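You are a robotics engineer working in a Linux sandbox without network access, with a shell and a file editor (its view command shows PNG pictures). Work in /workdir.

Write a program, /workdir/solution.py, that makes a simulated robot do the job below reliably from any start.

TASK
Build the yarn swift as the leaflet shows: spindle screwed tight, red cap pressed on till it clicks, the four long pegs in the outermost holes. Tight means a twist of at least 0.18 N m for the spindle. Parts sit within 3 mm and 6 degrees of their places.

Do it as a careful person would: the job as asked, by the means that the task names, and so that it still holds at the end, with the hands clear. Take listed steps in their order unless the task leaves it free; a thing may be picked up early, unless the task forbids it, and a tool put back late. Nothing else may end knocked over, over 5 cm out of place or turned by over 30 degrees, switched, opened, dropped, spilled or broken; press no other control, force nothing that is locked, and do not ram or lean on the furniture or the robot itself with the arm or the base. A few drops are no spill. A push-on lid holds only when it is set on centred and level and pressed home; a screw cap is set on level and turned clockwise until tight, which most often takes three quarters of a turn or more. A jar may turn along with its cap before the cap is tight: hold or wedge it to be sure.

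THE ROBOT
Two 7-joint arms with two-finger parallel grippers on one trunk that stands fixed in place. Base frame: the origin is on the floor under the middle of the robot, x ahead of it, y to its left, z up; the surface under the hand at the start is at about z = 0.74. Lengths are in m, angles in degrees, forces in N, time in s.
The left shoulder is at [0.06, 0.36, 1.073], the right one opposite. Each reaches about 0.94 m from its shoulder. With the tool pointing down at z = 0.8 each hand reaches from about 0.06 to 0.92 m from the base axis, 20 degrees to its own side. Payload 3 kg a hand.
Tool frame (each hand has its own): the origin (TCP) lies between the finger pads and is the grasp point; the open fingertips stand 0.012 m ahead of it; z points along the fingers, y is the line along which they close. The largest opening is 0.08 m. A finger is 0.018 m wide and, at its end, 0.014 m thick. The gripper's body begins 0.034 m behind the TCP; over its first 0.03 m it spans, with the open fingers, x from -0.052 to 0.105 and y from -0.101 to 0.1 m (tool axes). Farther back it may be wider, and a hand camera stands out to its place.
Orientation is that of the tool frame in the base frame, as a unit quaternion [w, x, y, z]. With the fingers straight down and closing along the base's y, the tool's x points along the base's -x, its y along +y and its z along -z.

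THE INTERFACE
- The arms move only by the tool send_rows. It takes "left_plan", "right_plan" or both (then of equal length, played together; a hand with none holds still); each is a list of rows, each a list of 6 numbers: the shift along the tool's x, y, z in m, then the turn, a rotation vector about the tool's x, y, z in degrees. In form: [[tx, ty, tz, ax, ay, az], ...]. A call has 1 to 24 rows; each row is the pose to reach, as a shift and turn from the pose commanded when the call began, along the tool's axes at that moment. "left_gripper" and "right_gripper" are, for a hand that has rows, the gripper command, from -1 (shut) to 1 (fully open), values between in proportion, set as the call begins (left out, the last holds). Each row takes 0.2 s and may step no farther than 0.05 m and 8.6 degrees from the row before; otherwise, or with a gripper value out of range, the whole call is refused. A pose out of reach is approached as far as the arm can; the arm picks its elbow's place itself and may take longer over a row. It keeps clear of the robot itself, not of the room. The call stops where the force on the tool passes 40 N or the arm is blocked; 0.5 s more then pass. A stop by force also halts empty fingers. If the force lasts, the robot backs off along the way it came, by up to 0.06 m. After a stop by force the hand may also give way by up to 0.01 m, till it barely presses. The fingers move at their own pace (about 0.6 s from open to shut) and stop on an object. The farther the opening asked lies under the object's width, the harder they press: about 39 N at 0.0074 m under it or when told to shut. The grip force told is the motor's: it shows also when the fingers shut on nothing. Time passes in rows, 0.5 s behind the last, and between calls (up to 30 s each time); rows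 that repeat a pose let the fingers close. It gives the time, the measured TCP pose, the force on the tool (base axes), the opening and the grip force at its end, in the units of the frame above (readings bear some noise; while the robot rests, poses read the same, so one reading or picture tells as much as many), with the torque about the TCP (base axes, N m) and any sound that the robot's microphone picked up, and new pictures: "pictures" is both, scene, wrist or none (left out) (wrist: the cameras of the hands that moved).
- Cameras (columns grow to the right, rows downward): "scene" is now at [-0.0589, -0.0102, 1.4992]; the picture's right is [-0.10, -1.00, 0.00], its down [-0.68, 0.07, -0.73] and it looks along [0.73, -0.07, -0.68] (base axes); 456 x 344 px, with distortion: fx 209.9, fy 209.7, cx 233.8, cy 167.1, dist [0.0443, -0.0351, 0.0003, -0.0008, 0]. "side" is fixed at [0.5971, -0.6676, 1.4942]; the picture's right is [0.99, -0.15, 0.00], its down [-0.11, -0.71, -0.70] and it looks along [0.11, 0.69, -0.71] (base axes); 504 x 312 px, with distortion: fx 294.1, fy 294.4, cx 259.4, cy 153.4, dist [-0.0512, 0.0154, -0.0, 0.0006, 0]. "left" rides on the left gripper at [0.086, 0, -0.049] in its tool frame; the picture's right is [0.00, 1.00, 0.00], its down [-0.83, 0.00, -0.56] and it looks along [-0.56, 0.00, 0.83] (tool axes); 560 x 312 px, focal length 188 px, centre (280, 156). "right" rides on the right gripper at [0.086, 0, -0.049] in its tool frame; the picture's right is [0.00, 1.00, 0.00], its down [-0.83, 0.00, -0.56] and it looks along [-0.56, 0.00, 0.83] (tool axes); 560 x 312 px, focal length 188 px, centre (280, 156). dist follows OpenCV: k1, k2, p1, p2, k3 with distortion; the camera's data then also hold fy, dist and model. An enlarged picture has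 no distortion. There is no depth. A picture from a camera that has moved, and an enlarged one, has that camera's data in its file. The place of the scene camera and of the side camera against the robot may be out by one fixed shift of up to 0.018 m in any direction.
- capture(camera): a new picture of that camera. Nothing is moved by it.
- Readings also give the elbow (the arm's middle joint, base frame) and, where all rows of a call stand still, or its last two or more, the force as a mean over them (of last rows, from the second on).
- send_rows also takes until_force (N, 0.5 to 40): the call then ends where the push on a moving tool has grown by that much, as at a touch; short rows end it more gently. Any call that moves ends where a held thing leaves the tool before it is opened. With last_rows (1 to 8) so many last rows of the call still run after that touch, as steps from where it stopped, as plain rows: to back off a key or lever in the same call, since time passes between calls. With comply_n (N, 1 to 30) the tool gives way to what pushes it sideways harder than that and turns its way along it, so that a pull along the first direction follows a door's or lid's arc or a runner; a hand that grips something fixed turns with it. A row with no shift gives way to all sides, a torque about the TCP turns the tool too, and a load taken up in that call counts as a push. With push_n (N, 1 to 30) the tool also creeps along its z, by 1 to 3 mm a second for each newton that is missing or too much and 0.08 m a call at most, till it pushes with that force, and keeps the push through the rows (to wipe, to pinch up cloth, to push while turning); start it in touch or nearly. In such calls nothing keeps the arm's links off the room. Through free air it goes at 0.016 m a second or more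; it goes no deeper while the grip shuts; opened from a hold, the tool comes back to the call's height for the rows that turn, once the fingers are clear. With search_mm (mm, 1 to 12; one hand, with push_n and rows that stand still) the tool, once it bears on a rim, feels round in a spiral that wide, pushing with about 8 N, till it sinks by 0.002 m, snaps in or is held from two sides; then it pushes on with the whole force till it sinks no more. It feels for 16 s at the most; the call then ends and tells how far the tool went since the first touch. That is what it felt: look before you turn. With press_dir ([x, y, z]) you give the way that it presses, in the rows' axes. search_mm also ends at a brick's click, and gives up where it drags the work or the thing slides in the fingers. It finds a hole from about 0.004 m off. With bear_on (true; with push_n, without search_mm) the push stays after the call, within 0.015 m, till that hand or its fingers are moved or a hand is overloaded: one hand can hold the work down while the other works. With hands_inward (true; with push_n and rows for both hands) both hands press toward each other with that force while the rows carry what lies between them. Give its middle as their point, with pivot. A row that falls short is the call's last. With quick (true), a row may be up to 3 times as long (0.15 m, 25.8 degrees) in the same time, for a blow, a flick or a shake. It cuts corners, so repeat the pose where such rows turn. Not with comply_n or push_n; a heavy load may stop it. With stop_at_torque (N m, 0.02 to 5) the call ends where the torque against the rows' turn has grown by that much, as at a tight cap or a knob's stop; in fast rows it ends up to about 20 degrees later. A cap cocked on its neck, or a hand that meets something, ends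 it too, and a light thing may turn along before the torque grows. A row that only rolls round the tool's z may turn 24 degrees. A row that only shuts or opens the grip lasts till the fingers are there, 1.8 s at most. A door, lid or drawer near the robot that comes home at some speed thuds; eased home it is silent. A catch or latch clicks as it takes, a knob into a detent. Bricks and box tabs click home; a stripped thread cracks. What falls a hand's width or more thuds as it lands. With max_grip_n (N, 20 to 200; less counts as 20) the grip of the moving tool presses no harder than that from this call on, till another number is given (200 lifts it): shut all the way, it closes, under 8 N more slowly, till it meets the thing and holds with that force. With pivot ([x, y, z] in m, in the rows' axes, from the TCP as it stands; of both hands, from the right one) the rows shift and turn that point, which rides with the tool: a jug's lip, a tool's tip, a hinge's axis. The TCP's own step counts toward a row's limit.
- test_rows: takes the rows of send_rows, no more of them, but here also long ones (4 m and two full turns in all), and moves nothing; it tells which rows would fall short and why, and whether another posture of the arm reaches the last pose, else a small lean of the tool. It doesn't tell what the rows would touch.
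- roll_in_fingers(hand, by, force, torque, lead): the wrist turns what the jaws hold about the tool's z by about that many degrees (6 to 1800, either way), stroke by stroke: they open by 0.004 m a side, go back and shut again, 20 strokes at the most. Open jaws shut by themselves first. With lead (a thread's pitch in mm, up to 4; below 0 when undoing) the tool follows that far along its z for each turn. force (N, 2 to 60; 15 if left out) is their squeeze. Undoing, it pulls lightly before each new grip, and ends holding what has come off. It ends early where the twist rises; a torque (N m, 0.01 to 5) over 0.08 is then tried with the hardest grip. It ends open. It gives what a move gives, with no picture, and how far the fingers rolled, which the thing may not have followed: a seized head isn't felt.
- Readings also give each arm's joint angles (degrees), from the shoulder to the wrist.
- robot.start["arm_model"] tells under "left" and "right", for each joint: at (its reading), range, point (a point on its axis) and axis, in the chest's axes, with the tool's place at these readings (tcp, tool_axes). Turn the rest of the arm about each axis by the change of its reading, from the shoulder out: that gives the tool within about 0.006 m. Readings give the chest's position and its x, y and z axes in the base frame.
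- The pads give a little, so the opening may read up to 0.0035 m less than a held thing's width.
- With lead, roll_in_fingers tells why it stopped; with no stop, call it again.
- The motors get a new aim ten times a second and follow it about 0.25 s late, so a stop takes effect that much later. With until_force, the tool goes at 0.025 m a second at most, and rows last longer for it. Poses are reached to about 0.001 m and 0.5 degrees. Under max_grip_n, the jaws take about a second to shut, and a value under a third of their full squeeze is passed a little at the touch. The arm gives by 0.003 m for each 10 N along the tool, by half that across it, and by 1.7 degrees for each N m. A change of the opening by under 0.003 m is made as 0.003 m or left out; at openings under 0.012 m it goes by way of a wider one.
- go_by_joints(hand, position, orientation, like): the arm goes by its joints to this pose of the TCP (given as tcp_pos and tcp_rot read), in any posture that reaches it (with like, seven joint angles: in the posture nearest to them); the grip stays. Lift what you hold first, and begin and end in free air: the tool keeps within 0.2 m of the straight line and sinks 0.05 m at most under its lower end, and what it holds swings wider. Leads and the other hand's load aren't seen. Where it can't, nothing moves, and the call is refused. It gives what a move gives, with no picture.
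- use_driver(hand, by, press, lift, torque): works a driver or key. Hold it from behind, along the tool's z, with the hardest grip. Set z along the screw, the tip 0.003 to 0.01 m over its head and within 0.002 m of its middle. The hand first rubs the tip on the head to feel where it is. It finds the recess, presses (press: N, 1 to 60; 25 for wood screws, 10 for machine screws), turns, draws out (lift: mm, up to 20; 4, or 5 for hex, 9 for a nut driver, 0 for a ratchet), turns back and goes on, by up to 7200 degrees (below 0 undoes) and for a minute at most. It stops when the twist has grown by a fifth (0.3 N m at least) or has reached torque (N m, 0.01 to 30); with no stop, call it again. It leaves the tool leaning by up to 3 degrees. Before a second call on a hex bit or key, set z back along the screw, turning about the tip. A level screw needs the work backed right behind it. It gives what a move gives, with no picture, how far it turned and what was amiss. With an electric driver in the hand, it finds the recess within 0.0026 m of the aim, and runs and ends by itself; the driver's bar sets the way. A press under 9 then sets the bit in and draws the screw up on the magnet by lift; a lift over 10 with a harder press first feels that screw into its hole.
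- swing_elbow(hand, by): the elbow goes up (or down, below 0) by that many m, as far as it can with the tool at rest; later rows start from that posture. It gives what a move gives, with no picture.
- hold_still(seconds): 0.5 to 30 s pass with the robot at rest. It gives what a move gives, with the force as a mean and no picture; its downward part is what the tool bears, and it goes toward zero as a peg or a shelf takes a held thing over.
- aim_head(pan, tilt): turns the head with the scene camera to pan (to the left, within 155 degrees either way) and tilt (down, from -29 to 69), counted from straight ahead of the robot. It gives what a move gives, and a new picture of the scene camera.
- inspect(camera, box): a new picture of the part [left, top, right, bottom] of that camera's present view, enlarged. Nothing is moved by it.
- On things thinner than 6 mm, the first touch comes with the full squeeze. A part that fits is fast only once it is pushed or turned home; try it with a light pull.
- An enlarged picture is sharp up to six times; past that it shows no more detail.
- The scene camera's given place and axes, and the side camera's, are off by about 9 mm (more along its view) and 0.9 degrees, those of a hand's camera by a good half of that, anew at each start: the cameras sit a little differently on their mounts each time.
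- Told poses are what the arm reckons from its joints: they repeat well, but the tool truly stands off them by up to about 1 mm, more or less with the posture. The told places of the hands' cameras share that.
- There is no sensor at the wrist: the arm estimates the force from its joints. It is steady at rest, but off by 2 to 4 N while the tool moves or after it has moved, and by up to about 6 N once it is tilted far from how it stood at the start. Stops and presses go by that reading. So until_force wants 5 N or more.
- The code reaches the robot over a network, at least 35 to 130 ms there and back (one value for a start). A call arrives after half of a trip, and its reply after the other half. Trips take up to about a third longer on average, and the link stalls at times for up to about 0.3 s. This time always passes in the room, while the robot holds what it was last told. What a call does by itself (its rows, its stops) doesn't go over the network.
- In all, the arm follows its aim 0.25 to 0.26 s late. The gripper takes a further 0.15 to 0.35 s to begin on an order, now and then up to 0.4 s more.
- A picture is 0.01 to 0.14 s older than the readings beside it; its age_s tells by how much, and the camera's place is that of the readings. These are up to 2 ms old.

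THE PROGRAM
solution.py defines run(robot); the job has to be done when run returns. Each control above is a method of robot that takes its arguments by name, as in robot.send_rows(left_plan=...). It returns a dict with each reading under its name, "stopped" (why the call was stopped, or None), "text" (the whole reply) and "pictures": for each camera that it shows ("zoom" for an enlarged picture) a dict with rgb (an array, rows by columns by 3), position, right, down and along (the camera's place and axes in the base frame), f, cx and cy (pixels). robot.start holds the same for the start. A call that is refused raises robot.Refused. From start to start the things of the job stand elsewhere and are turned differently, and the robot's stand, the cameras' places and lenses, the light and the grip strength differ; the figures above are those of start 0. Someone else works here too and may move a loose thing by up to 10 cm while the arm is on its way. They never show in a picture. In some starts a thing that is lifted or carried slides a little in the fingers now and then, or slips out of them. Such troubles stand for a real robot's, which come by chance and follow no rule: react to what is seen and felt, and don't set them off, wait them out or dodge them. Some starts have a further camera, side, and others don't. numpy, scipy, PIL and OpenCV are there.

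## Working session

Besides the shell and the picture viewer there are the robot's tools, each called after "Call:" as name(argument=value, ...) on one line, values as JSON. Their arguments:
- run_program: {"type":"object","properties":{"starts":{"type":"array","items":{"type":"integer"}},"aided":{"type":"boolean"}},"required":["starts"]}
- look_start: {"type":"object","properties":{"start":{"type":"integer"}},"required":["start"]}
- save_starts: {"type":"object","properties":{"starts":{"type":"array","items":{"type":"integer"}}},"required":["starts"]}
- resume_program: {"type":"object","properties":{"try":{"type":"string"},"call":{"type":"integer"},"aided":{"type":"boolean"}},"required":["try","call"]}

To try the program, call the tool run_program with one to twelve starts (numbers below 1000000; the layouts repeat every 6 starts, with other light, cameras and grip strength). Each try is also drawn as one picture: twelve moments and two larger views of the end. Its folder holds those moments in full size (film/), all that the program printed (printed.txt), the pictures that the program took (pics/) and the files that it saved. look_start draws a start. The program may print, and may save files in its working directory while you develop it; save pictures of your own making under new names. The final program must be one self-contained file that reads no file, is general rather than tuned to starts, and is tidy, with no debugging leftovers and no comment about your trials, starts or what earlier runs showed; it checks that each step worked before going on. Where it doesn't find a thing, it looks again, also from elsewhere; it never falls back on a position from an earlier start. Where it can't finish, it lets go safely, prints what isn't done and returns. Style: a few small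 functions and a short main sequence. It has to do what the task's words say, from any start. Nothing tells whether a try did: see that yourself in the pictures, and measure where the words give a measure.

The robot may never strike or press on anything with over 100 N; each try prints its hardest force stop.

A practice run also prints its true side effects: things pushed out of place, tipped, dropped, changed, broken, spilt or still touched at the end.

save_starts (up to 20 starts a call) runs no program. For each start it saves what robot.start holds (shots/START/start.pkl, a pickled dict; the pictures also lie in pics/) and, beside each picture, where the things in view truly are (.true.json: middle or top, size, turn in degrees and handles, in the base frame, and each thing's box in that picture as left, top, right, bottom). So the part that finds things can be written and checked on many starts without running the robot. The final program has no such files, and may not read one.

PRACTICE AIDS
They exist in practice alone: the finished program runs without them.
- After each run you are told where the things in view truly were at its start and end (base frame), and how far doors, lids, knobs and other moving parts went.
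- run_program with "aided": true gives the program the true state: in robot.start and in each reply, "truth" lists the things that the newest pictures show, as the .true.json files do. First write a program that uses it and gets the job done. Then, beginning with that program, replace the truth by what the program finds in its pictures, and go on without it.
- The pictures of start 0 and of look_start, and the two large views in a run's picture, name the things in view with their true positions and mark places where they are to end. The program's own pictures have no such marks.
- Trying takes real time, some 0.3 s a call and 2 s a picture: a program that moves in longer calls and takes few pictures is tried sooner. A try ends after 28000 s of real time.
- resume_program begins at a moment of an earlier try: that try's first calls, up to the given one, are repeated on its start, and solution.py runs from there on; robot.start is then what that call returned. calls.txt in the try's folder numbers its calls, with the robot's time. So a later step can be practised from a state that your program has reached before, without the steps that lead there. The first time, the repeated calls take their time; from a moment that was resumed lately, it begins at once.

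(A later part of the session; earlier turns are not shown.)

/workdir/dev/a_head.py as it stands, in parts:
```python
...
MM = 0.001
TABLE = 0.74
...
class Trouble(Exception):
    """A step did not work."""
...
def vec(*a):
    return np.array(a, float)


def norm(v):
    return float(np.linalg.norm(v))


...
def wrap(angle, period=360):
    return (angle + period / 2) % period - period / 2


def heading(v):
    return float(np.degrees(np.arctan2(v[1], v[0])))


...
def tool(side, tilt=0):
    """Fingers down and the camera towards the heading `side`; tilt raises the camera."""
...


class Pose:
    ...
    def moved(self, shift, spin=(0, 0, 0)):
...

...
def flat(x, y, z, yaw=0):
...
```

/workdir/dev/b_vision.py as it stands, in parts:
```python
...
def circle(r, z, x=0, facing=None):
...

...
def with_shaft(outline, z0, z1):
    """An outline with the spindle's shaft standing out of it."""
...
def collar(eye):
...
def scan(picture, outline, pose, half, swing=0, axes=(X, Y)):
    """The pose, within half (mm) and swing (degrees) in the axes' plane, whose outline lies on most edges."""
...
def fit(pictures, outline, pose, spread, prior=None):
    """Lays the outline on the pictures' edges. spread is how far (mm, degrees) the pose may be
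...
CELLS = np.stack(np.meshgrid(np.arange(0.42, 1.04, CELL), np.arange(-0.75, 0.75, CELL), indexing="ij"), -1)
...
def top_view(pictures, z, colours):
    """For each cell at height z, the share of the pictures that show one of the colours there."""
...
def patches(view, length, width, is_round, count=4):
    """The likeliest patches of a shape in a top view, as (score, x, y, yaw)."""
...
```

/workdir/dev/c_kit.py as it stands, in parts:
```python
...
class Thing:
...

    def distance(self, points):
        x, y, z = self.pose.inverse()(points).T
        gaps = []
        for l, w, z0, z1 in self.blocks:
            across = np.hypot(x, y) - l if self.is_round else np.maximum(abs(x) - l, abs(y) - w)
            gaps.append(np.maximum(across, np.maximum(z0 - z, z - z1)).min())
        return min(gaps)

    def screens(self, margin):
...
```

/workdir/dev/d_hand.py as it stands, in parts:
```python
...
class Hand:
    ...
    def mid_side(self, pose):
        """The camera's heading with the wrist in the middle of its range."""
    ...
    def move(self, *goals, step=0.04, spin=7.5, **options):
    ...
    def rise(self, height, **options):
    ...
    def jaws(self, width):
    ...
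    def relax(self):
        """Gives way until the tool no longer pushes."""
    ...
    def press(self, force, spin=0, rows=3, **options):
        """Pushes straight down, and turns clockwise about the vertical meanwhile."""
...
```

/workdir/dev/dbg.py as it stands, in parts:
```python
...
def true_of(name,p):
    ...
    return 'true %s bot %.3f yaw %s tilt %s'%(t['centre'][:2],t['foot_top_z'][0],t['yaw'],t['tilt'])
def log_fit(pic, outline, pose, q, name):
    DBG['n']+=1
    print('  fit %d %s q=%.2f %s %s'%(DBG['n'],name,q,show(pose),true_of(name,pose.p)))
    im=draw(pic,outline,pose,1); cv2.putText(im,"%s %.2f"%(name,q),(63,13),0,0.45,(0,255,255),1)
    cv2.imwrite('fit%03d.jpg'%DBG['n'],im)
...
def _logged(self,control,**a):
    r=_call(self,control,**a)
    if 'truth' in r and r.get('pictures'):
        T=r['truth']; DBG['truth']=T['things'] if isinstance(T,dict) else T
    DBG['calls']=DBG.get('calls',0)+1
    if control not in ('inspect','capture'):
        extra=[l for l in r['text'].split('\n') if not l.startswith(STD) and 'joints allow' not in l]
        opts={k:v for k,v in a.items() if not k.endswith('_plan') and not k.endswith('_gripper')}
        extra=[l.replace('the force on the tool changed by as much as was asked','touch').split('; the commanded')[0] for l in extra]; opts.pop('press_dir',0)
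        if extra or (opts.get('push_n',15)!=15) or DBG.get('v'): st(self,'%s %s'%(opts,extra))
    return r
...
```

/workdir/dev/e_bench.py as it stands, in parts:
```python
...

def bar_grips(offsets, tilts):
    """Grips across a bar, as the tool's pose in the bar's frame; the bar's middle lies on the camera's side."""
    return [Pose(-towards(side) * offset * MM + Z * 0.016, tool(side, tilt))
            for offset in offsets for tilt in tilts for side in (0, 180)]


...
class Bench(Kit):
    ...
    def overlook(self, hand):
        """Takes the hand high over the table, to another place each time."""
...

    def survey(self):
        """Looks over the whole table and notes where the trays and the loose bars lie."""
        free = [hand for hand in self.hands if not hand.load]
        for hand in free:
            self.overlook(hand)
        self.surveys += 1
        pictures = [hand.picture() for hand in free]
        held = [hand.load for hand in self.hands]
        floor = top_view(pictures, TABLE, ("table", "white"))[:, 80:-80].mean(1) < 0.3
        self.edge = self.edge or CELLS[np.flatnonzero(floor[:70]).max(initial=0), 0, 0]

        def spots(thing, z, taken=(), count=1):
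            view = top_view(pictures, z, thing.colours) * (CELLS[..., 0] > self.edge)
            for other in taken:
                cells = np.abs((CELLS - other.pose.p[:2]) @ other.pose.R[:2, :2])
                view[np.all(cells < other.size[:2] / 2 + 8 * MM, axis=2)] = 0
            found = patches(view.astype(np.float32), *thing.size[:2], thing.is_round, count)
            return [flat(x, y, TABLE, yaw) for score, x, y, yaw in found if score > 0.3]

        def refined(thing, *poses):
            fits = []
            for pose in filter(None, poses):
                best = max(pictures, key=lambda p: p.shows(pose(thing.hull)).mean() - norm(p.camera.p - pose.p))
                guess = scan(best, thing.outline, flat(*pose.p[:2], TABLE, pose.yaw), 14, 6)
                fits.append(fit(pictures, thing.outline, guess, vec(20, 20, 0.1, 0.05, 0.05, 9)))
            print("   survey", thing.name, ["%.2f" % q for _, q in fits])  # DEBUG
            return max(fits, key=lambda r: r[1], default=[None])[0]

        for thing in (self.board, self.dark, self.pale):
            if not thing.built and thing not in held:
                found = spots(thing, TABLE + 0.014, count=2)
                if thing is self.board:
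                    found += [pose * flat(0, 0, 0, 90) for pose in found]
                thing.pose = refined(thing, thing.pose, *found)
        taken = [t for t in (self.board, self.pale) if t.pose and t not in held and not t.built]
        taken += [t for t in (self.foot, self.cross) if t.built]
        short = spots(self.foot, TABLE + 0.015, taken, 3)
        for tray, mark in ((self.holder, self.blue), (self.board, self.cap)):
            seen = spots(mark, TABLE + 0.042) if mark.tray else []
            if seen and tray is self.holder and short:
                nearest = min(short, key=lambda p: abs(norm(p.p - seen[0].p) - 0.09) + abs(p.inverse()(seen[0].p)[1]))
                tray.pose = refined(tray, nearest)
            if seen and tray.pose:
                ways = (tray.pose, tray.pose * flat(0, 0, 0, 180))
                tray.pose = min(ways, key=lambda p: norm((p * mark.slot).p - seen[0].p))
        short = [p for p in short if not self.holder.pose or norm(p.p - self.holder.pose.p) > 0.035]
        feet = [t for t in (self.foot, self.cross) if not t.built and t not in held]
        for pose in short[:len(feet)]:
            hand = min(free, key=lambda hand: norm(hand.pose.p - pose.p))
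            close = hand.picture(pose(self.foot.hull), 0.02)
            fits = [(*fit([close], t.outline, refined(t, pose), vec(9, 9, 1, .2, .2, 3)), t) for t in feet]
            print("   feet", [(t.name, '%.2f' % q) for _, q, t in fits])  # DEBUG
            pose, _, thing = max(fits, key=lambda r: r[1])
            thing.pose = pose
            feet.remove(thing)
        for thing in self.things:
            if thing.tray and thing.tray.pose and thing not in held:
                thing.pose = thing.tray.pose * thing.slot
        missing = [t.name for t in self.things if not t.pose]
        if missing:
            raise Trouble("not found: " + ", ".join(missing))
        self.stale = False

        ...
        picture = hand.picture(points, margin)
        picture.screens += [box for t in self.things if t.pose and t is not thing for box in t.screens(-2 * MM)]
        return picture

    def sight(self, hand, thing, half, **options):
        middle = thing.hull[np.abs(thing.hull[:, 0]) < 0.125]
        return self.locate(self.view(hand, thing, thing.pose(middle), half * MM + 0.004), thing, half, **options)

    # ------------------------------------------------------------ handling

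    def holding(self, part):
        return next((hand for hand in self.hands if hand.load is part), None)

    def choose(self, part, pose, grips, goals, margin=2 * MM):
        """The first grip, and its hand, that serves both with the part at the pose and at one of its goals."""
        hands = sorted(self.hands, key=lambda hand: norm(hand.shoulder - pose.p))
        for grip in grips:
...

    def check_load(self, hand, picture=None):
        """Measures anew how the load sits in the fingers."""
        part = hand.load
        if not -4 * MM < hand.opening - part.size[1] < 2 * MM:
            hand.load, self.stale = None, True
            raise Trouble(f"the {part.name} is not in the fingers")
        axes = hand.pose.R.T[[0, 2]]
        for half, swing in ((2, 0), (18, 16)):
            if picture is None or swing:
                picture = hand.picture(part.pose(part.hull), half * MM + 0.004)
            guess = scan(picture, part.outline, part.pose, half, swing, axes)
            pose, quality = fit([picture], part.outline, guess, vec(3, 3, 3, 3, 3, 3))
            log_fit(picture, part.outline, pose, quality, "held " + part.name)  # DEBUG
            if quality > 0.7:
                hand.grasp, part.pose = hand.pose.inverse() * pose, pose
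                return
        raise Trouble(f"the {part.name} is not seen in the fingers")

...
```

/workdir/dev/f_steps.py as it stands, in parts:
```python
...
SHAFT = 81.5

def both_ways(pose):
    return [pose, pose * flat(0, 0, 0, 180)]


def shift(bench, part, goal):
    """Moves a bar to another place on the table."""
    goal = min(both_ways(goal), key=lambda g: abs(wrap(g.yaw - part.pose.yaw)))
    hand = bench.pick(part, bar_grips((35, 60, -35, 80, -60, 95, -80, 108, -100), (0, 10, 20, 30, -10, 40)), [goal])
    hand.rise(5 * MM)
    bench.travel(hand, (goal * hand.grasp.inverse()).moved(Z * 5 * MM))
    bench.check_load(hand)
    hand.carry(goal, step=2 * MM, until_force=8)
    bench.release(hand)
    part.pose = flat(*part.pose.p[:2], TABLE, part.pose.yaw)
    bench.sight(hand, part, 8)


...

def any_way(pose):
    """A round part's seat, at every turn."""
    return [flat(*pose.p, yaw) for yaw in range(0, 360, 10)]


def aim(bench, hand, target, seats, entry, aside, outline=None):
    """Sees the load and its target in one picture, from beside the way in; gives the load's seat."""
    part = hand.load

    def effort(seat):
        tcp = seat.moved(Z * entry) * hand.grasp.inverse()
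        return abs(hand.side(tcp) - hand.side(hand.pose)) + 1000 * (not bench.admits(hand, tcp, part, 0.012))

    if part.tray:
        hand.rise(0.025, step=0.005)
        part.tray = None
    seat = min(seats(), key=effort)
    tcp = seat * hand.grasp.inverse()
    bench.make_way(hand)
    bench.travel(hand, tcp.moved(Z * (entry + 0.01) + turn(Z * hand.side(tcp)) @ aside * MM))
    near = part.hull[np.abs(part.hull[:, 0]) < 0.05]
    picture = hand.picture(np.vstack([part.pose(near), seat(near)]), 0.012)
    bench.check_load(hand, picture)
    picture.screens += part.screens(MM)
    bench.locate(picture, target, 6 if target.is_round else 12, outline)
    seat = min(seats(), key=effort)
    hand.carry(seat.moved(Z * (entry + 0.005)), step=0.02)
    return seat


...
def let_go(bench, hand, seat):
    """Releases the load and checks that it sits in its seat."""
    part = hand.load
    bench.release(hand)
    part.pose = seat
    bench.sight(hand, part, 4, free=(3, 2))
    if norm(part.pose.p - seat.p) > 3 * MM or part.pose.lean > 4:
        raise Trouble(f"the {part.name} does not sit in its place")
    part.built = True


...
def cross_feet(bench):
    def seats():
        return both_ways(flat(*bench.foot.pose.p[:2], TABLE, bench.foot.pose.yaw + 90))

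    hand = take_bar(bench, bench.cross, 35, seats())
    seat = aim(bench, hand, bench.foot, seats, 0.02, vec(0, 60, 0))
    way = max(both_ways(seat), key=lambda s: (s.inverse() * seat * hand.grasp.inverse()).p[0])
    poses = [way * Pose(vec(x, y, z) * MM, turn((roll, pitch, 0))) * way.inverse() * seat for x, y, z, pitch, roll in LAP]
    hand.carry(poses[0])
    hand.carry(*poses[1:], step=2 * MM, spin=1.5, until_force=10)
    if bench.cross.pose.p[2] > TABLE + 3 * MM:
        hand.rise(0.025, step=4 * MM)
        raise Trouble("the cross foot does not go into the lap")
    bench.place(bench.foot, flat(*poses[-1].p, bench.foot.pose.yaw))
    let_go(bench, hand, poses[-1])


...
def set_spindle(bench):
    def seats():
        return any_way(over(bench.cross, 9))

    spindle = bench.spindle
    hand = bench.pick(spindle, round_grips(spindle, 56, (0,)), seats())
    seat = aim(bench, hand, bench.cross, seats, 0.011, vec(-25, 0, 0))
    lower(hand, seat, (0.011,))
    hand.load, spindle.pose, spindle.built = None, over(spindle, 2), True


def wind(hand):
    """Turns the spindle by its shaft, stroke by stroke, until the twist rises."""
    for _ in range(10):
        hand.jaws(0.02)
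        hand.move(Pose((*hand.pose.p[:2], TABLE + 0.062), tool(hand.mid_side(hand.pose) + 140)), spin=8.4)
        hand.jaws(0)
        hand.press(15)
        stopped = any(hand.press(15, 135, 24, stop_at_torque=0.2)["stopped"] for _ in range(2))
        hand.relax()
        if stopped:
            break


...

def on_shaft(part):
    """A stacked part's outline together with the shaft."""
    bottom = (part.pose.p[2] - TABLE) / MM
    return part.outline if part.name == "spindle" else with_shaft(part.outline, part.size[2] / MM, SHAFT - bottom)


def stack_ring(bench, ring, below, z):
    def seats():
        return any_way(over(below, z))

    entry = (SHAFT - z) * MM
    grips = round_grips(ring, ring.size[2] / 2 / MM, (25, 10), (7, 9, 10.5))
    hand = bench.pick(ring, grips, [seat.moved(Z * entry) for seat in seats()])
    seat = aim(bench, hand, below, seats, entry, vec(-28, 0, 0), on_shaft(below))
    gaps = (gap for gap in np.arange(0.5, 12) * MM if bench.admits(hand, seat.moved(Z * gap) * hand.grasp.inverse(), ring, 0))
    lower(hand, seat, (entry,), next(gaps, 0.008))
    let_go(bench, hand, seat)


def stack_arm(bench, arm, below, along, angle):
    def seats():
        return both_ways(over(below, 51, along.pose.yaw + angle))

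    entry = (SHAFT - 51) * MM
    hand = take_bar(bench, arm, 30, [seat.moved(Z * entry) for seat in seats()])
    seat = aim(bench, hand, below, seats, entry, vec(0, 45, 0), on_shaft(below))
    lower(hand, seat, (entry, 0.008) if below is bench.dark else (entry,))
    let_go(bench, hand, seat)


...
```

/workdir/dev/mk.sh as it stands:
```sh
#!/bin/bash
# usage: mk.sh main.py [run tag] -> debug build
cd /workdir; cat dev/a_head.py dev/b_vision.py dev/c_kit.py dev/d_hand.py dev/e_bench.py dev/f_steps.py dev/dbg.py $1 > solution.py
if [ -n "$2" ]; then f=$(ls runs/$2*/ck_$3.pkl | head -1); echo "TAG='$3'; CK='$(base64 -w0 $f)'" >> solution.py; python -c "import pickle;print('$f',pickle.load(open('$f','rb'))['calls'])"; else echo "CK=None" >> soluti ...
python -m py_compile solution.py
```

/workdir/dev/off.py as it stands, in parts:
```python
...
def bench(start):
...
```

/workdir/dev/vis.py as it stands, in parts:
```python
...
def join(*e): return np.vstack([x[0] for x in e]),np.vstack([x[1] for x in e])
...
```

View /workdir/pics/a.png

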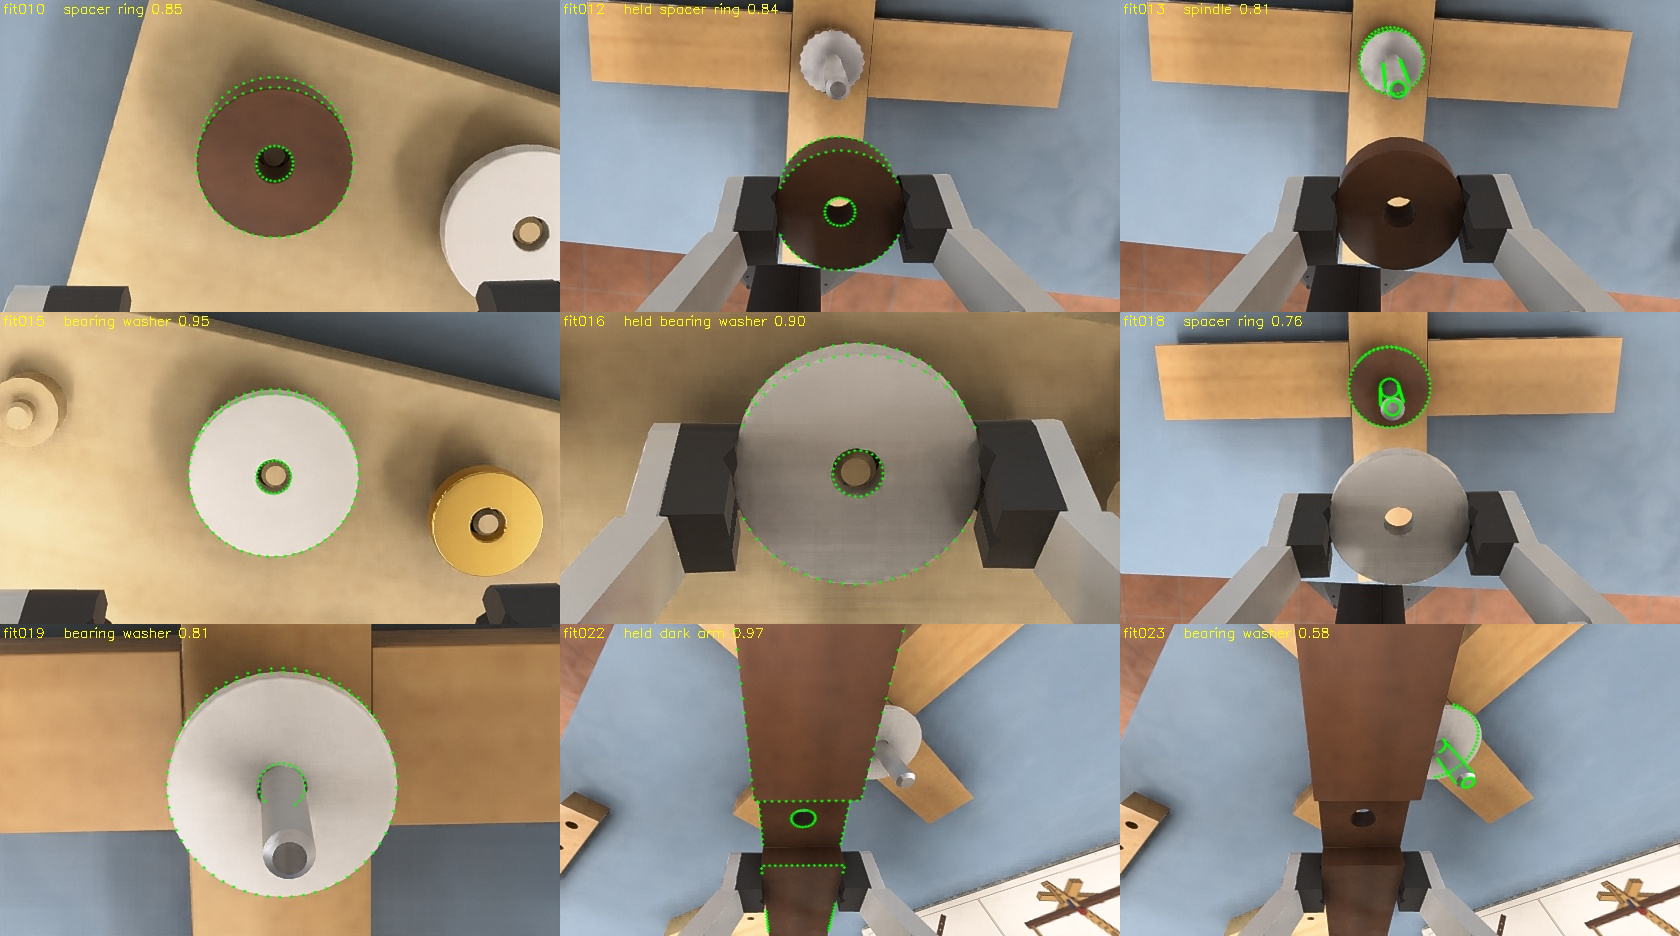

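```bash
cd /workdir && python - <<'E'
s=open('dev/c_kit.py').read()
s=s.replace('''        for l, w, z0, z1 in self.blocks:
            across = np.hypot(x, y) - l if self.is_round else np.maximum(abs(x) - l, abs(y) - w)
            gaps.append(np.maximum(across, np.maximum(z0 - z, z - z1)).min())''','''        for l, w, _, top in self.blocks:
            across = np.hypot(x, y) - l if self.is_round else np.maximum(abs(x) - l, abs(y) - w)
            gaps.append(np.maximum(across, z - top).min())''')
s=s.replace('''    def distance(self, points):
''','''    def distance(self, points):
        """How far the points keep from the thing and from the space under it."""
''')
open('dev/c_kit.py','w').write(s)

s=open('dev/e_bench.py').read()
a=s.index('    def survey('); b=s.index('    # ------------------------------------------------------------ handling')
s=s[:a]+'''    def survey(self):
        """Looks over the whole table and notes where the trays and the loose bars lie."""
        for hand in self.hands:
            self.overlook(hand)
        self.surveys += 1
        pictures = [hand.picture() for hand in self.hands]
        floor = top_view(pictures, TABLE, ("table", "white"))[:, 80:-80].mean(1) < 0.3
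        self.edge = self.edge or CELLS[np.flatnonzero(floor[:70]).max(initial=0), 0, 0]
        found = [t for t in self.things if t.built]
        for kind in ([self.board], [self.dark], [self.pale], [self.holder, self.foot, self.cross]):
            sought = [t for t in kind if not t.built and not self.holding(t)]
            places = [flat(*t.pose.p[:2], TABLE, t.pose.yaw) for t in sought if t.pose]
            places += self.spots(pictures, kind[0], 0.015, found, len(kind) + 1)
            if self.board in kind:
                places += [place * flat(0, 0, 0, 90) for place in places]
            for place in places:
                if sought and all(norm(place.p - t.pose.p) > 0.02 for t in found):
                    thing = self.identify(place, sought)
                    found += [thing] * bool(thing)
                    sought = [t for t in sought if t is not thing]
        for tray, mark in ((self.holder, self.blue), (self.board, self.cap)):
            for seen in self.spots(pictures, mark, 0.042) if tray.pose and mark.tray else []:
                tray.pose = min(both_ways(tray.pose), key=lambda p: norm((p * mark.slot).p - seen.p))
        for thing in self.things:
            if thing.tray and thing.tray.pose and not self.holding(thing):
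                thing.pose = thing.tray.pose * thing.slot
        missing = [t.name for t in self.things if not t.pose]
        if missing:
            raise Trouble("not found: " + ", ".join(missing))
        self.stale = False

    def spots(self, pictures, thing, height, taken=(), count=1):
        """Where patches of the thing's colour and shape show, apart from the things that are taken."""
        view = top_view(pictures, TABLE + height, thing.colours) * (CELLS[..., 0] > self.edge)
        for other in taken:
            cells = np.abs((CELLS - other.pose.p[:2]) @ other.pose.R[:2, :2])
            view[np.all(cells < other.size[:2] / 2 + 8 * MM, axis=2)] = 0
        found = patches(view.astype(np.float32), *thing.size[:2], thing.is_round, count)
        return [flat(x, y, TABLE, yaw) for score, x, y, yaw in found if score > 0.3]

    def identify(self, place, things):
        """Which of the things lies about at this place on the table, if any."""
        hand = min(self.hands, key=lambda hand: norm(hand.pose.p - place.p))
        picture = hand.picture(place(things[0].hull), 0.025)
        spread = vec(20, 20, 0.1, 0.05, 0.05, 9)
        fits = [(*fit([picture], t.outline, scan(picture, t.outline, place, 14, 6), spread), t) for t in things]
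        pose, quality, thing = max(fits, key=lambda f: f[1])
        log_fit(picture, thing.outline, pose, quality, thing.name, ["%.2f" % f[1] for f in fits])  # DEBUG
        if quality > 0.65:
            thing.pose = min(both_ways(pose), key=lambda p: abs(wrap(p.yaw - (thing.pose or pose).yaw)))
            return thing

    def sight(self, hand, thing, half, swing=0, spread=(9, 9, 0.5, 0.2, 0.2, 3), points=None, outline=None):
        """Measures a thing that stands within half (mm) and swing (degrees) of where it was last seen."""
        outline = outline or thing.outline
        if points is None:
            points = thing.pose(thing.hull[np.abs(thing.hull[:, 0]) < 0.125])
        picture = hand.picture(points, half * MM + 0.004)
        for other in self.things:
            if other.pose and other is not thing:
                picture.screens += other.screens(MM if other is hand.load else -2 * MM)
        guess = scan(picture, outline, thing.pose, half, 0 if thing.is_round else swing or half / 3)
        pose, quality = fit([picture], outline, guess, vec(*spread))
        log_fit(picture, outline, pose, quality, thing.name)  # DEBUG
        if quality < 0.6:
            self.stale = True
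            raise Trouble(f"the {thing.name} is not seen where it should be")
        self.place(thing, pose)

    def place(self, thing, pose):
        """Notes a thing's pose; if it is part of the swift, the other parts go with it."""
        for other in self.things:
            if thing.built and other.built and other is not thing:
                other.pose = other.pose.moved((pose.p - thing.pose.p) * (1, 1, 0))
        thing.pose = pose

'''+s[b:]
s=s.replace('''    def check_load(self, hand, picture=None):''','''    def check_load(self, hand):''')
s=s.replace('''            if picture is None or swing:
                picture = hand.picture(part.pose(part.hull), half * MM + 0.004)
''','''            picture = hand.picture(part.pose(part.hull[np.abs(part.hull[:, 0]) < 0.125]), half * MM + 0.004)
''')
s=s.replace('''def bar_grips(''','''def both_ways(pose):
    return [pose, pose * flat(0, 0, 0, 180)]


def any_way(pose):
    return [flat(*pose.p, yaw) for yaw in range(0, 360, 10)]


def bar_grips(''')
open('dev/e_bench.py','w').write(s)

s=open('dev/f_steps.py').read()
s=s.replace('''def both_ways(pose):
    return [pose, pose * flat(0, 0, 0, 180)]


''','')
a=s.index('def any_way('); b=s.index('def aim(')
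s=s[:a]+s[b:]
a=s.index('    near = part.hull['); b=s.index('    seat = min(seats(), key=effort)\n    hand.carry')
s=s[:a]+'''    bench.check_load(hand)
    points = np.vstack([seat.p + Z * entry, flat(*seat.p[:2], target.pose.p[2])(circle(reach, 0)[:, :3] * MM)])
    bench.sight(hand, target, 6 if target.is_round else 12, points=points, outline=outline)
'''+s[b:]
s=s.replace("def aim(bench, hand, target, seats, entry, aside, outline=None):","def aim(bench, hand, target, seats, entry, aside, reach, outline=None):")
s=s.replace("0.02, vec(0, 60, 0))","0.02, vec(0, 60, 0), 80)").replace("0.011, vec(-25, 0, 0))","0.011, vec(-25, 0, 0), 25)").replace("entry, vec(-28, 0, 0), on_shaft","entry, vec(-28, 0, 0), 22, on_shaft").replace("entry, vec(0, 45, 0), on_shaft(below))","entry, vec(0, 60, 0), 22 if below.is_round else 70, on_shaft(below))")
s=s.replace('''    bench.sight(hand, part, 4, free=(3, 2))
    if norm(part.pose.p - seat.p) > 3 * MM or part.pose.lean > 4:
        raise Trouble(f"the {part.name} does not sit in its place")
    part.built = True''','''    lean = 0.3 if part.is_round else 2
    bench.sight(hand, part, 4, spread=(3, 3, 3, lean, lean, 3))
    if norm(part.pose.p - seat.p) > 3 * MM or part.pose.lean > 4:
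        raise Trouble(f"the {part.name} does not sit in its place")
    part.pose, part.built = flat(*part.pose.p[:2], seat.p[2], part.pose.yaw), True''')
a=s.index('def wind('); b=s.index('def on_shaft(')
s=s[:a]+'''def wind(hand, shaft, strokes):
    """Turns the spindle by its shaft until it is down and the fingers begin to slide on it."""
    for _ in range(strokes):
        hand.jaws(0.02)
        hand.move(Pose(shaft, tool(hand.mid_side(hand.pose) + 140)), spin=8.4)
        hand.jaws(0)
        hand.press(15)
        height = hand.pose.p[2]
        hand.press(15, 270, 48)
        sunk = height - hand.pose.p[2]
        print("   stroke", "%.1f" % (sunk / MM), hand.pose.p)  # DEBUG
        hand.relax()
        if sunk > 2.5 * MM:
            break
    hand.jaws(0.05)


def screw_spindle(bench):
    """Runs the spindle down and tightens it by its collar. The feet are pressed on the table so
    hard that they hold about twice the twist asked: once they turn along, it is tight."""
    spindle, cross = bench.spindle, bench.cross
    hand = min(bench.hands, key=lambda hand: norm(hand.pose.p - spindle.pose.p))
    for strokes, push in ((9, 12), (2, 12), (2, 9), (2, 7)):
        axis = flat(*spindle.pose.p[:2], TABLE)
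        wind(hand, axis.p + Z * 0.062, strokes)
        shaft = hand.pose
        grip = Pose(axis.p + Z * 0.042, tool(heading(axis.p - hand.shoulder) + 10 * hand.sign, 40))
        hand.move(shaft.moved(Z * 0.04), grip.moved(Z * 0.06))
        bench.sight(hand, cross, 5, 8)
        before = cross.pose.yaw
        hand.move(grip.moved((cross.pose.p - grip.p) * (1, 1, 0)), step=0.005, until_force=10)
        hand.jaws(0)
        hand.press(push)
        hand.press(push, 20, 20, stop_at_torque=0.8)
        hand.relax()
        hand.jaws(0.05)
        hand.rise(0.06)
        bench.sight(hand, cross, 5, 22)
        bench.foot.pose = cross.pose * flat(0, 0, 0, 90)
        print("   feet turned", wrap(before - cross.pose.yaw))  # DEBUG
        if wrap(before - cross.pose.yaw) > 4:
            return
        hand.move(shaft.moved(Z * 0.04), shaft)
    raise Trouble("the spindle does not get tight")


'''+s[b:]
s=s.replace('''    return part.outline if part.name == "spindle" else with_shaft(part.outline, part.size[2] / MM, SHAFT - bottom)''','''    return part.outline if part.name == "spindle" else with_shaft(part.outline, part.size[2] / MM + 1, SHAFT - bottom)''')
open('dev/f_steps.py','w').write(s)
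s=open('dev/dbg.py').read()
s=s.replace("def log_fit(pic, outline, pose, q, name):","def log_fit(pic, outline, pose, q, name, more=''):").replace("true_of(name,pose.p)))","true_of(name,pose.p)),*more)")
s=s.replace("if extra or (opts.get('push_n',15)!=15) or","if extra or")
open('dev/dbg.py','w').write(s)
E
dev/mk.sh dev/m3.py
```

```text
(no output)
```

Call:
run_program(starts=[4], aided=true)

```text
start 4: the program crashed; ended at 618 s after 274 calls; force stops 0; side effects: swift spindle is still touched; picture: runs/033_start4/film.png
truly, at the start (base frame, m): swift foot middle [0.823, -0.053, 0.75], turned -99.0 degrees; cross foot middle [0.89, 0.205, 0.75], turned 1.0 degrees; spacer ring middle [0.846, -0.272, 0.777], turned -96.0 degrees; bearing washer middle [0.84, -0.336, 0.774], turned -96.0 degrees; top washer middle [0.834, -0.391, 0.774], turned -96.0 degrees; dark swift arm middle [0.68, -0.06, 0.748], turned -90.0 degrees; pale swift arm middle [0.622, -0.028, 0.748], turned -93.0 degrees; skein peg middle [0.66, 0.312, 0.798], turned -91.0 degrees; skein peg middle [0.705, 0.311, 0.798], turned -91.0 degrees; skein peg middle [0.75, 0.31, 0.798], turned -91.0 degrees; skein peg middle [0.795, 0.309, 0.798], turned -91.0 degrees; yarn end peg middle [0.615, 0.312, 0.773], turned -91.0 degrees; spindle middle [0.775, -0.279, 0.786], turned -96.0 degrees; spindle cap middle [0.767, -0.359, 0.776], turned -96.0 degrees; peg holder middle [0.705, 0.311, 0.75], turned -91.0 degrees; parts board middle [0.806, -0.323, 0.758], turned -96.0 degrees
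truly, at the end (base frame, m): swift foot middle [0.692, -0.014, 0.75], turned -100.0 degrees; cross foot middle [0.692, -0.013, 0.75], turned -9.0 degrees; spacer ring middle [0.846, -0.272, 0.777], turned -96.0 degrees; bearing washer middle [0.839, -0.336, 0.774], turned -96.0 degrees; top washer middle [0.834, -0.391, 0.774], turned -96.0 degrees; dark swift arm middle [0.636, -0.44, 0.748], turned -90.0 degrees; pale swift arm middle [0.571, -0.44, 0.748], turned -90.0 degrees; skein peg middle [0.66, 0.312, 0.798], turned -91.0 degrees; skein peg middle [0.705, 0.311, 0.798], turned -91.0 degrees; skein peg middle [0.75, 0.31, 0.798], turned -91.0 degrees; skein peg middle [0.795, 0.309, 0.798], turned -91.0 degrees; yarn end peg middle [0.615, 0.312, 0.773], turned -91.0 degrees; spindle middle [0.692, -0.014, 0.782], turned -114.0 degrees; spindle cap middle [0.767, -0.359, 0.776], turned -96.0 degrees; parts board middle [0.806, -0.323, 0.758], turned -96.0 degrees; peg holder middle [0.705, 0.311, 0.75], turned -91.0 degrees
.0 tilt 0
   feet turned 0.2155133302720742
   stroke 6.4 [ 0.6901 -0.0151  0.7951]
  fit 32 cross foot q=0.91 (0.6887 -0.0161 0.7407 yaw -5.78 lean 0.19) true [0.689, -0.016] bot 0.740 yaw -6.0 tilt 0
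  fit 33 cross foot q=0.88 (0.6885 -0.0160 0.7407 yaw -5.97 lean 0.20) true [0.689, -0.016] bot 0.740 yaw -6.0 tilt 0
   feet turned 0.18995987603844355
   stroke 13.4 [ 0.6897 -0.0145  0.7887]
  fit 34 cross foot q=0.90 (0.6885 -0.0150 0.7407 yaw -6.90 lean 0.21) true [0.689, -0.015] bot 0.740 yaw -7.0 tilt 0
  fit 35 cross foot q=0.89 (0.6880 -0.0145 0.7408 yaw -6.76 lean 0.24) true [0.688, -0.014] bot 0.740 yaw -7.0 tilt 0
   feet turned -0.13600696315063487
   #270 t=611 r p=[ 0.6889 -0.0158  0.7889] F=[0.1 0.  1.3] T=[-0.02, -0.05, 0.11] op=0.0197 {} ['stopped in row 3 (right hand): the held thing left the tool']
   #273 t=618 r p=[ 0.6901 -0.0171  0.7882] F=[-3.3 -4.9 12.1] T=[0.15, 0.02, 0.16] op=0.0076 {'push_n': 15} ['right hand out of reach, approached as far as the arm can: row 15 (row 15: joint 7 at its end (1 is at the shoulder); short by 0.0 m and 1.0 degrees)']
Traceback (most recent call last):
  File "solution.py", line 1110, in run
    else: attempt(b,step,*a,tries=3)
          ~~~~~~~^^^^^^^^^^^^^^^^^^^
  File "solution.py", line 1041, in attempt
    return step(bench, *parts)
  File "solution.py", line 968, in screw_spindle
    wind(hand, axis.p + Z * 0.062, strokes)
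    ~~~~^^^^^^^^^^^^^^^^^^^^^^^^^^^^^^^^^^^
  File "solution.py", line 952, in wind
    hand.press(15, 270, 48)
    ~~~~~~~~~~^^^^^^^^^^^^^
  File "solution.py", line 533, in press
    return self.follow(poses, push_n=force, press_dir=(-self.pose.R[2]).tolist(), **options)
           ~~~~~~~~~~~^^^^^^^^^^^^^^^^^^^^^^^^^^^^^^^^^^^^^^^^^^^^^^^^^^^^^^^^^^^^^^^^^^^^^^
  File "solution.py", line 487, in follow
    reply = self.call("send_rows", **options)
  File "solution.py", line 1073, in _logged
    r=_call(self,control,**a)
  File "solution.py", line 439, in call
    reply = getattr(self.robot, control)(**arguments)
Refused: row 1 steps farther than a row can; nothing moved
```

```bash
cd /workdir && cat > dev/q.sh <<'E'
#!/bin/bash
# q.sh run : log without the good fits
f=$(ls -d /workdir/runs/$1* | head -1)/printed.txt
grep -vE "fit .* q=(0\.[89]|1\.)|^ *File|^ *~|^ *\^|eased [0-9]$" $f | sed -e 's/lean //' -e "s/'until_force'/uf/; s/'//g; s/  */ /g" | cut -c1-${W:-170} | awk '/^CHECKPOINT/{printf "[%s %s] ",$2,$3; next} /^ stroke/{printf "s%s ",$2; next}{print}'
E
chmod +x dev/q.sh; dev/q.sh 033 | head -60
```

```text
[prep 10] [p1 35] [p2 48] [foot 65]  #81 t=148 l p=[ 0.6455 -0.0207 0.7658] F=[-1. 0.5 1.5] T=[-0.2, 0.18, -0.02] op=0.0397 {uf: 10} [stopped in row 19 (left hand): touch]
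cross_feet: the cross foot does not go into the lap
[cross 93]  fit 28 held spindle q=0.79 (0.6604 -0.0133 0.7713 yaw -99.94 0.27) true [0.661, -0.013] bot 0.771 yaw -99.0 tilt 1
[spindle 116] s1.3 s1.3 s1.4 s1.3 s1.1 s1.1 s1.1 s1.2 s6.3  feet turned 0.2155133302720742
s6.4  feet turned 0.18995987603844355
s13.4  feet turned -0.13600696315063487
 #270 t=611 r p=[ 0.6889 -0.0158 0.7889] F=[0.1 0. 1.3] T=[-0.02, -0.05, 0.11] op=0.0197 {} [stopped in row 3 (right hand): the held thing left the tool]
 #273 t=618 r p=[ 0.6901 -0.0171 0.7882] F=[-3.3 -4.9 12.1] T=[0.15, 0.02, 0.16] op=0.0076 {push_n: 15} [right hand out of reach, approached as far as the arm can: row 15
Traceback (most recent call last):
Refused: row 1 steps farther than a row can; nothing moved
```

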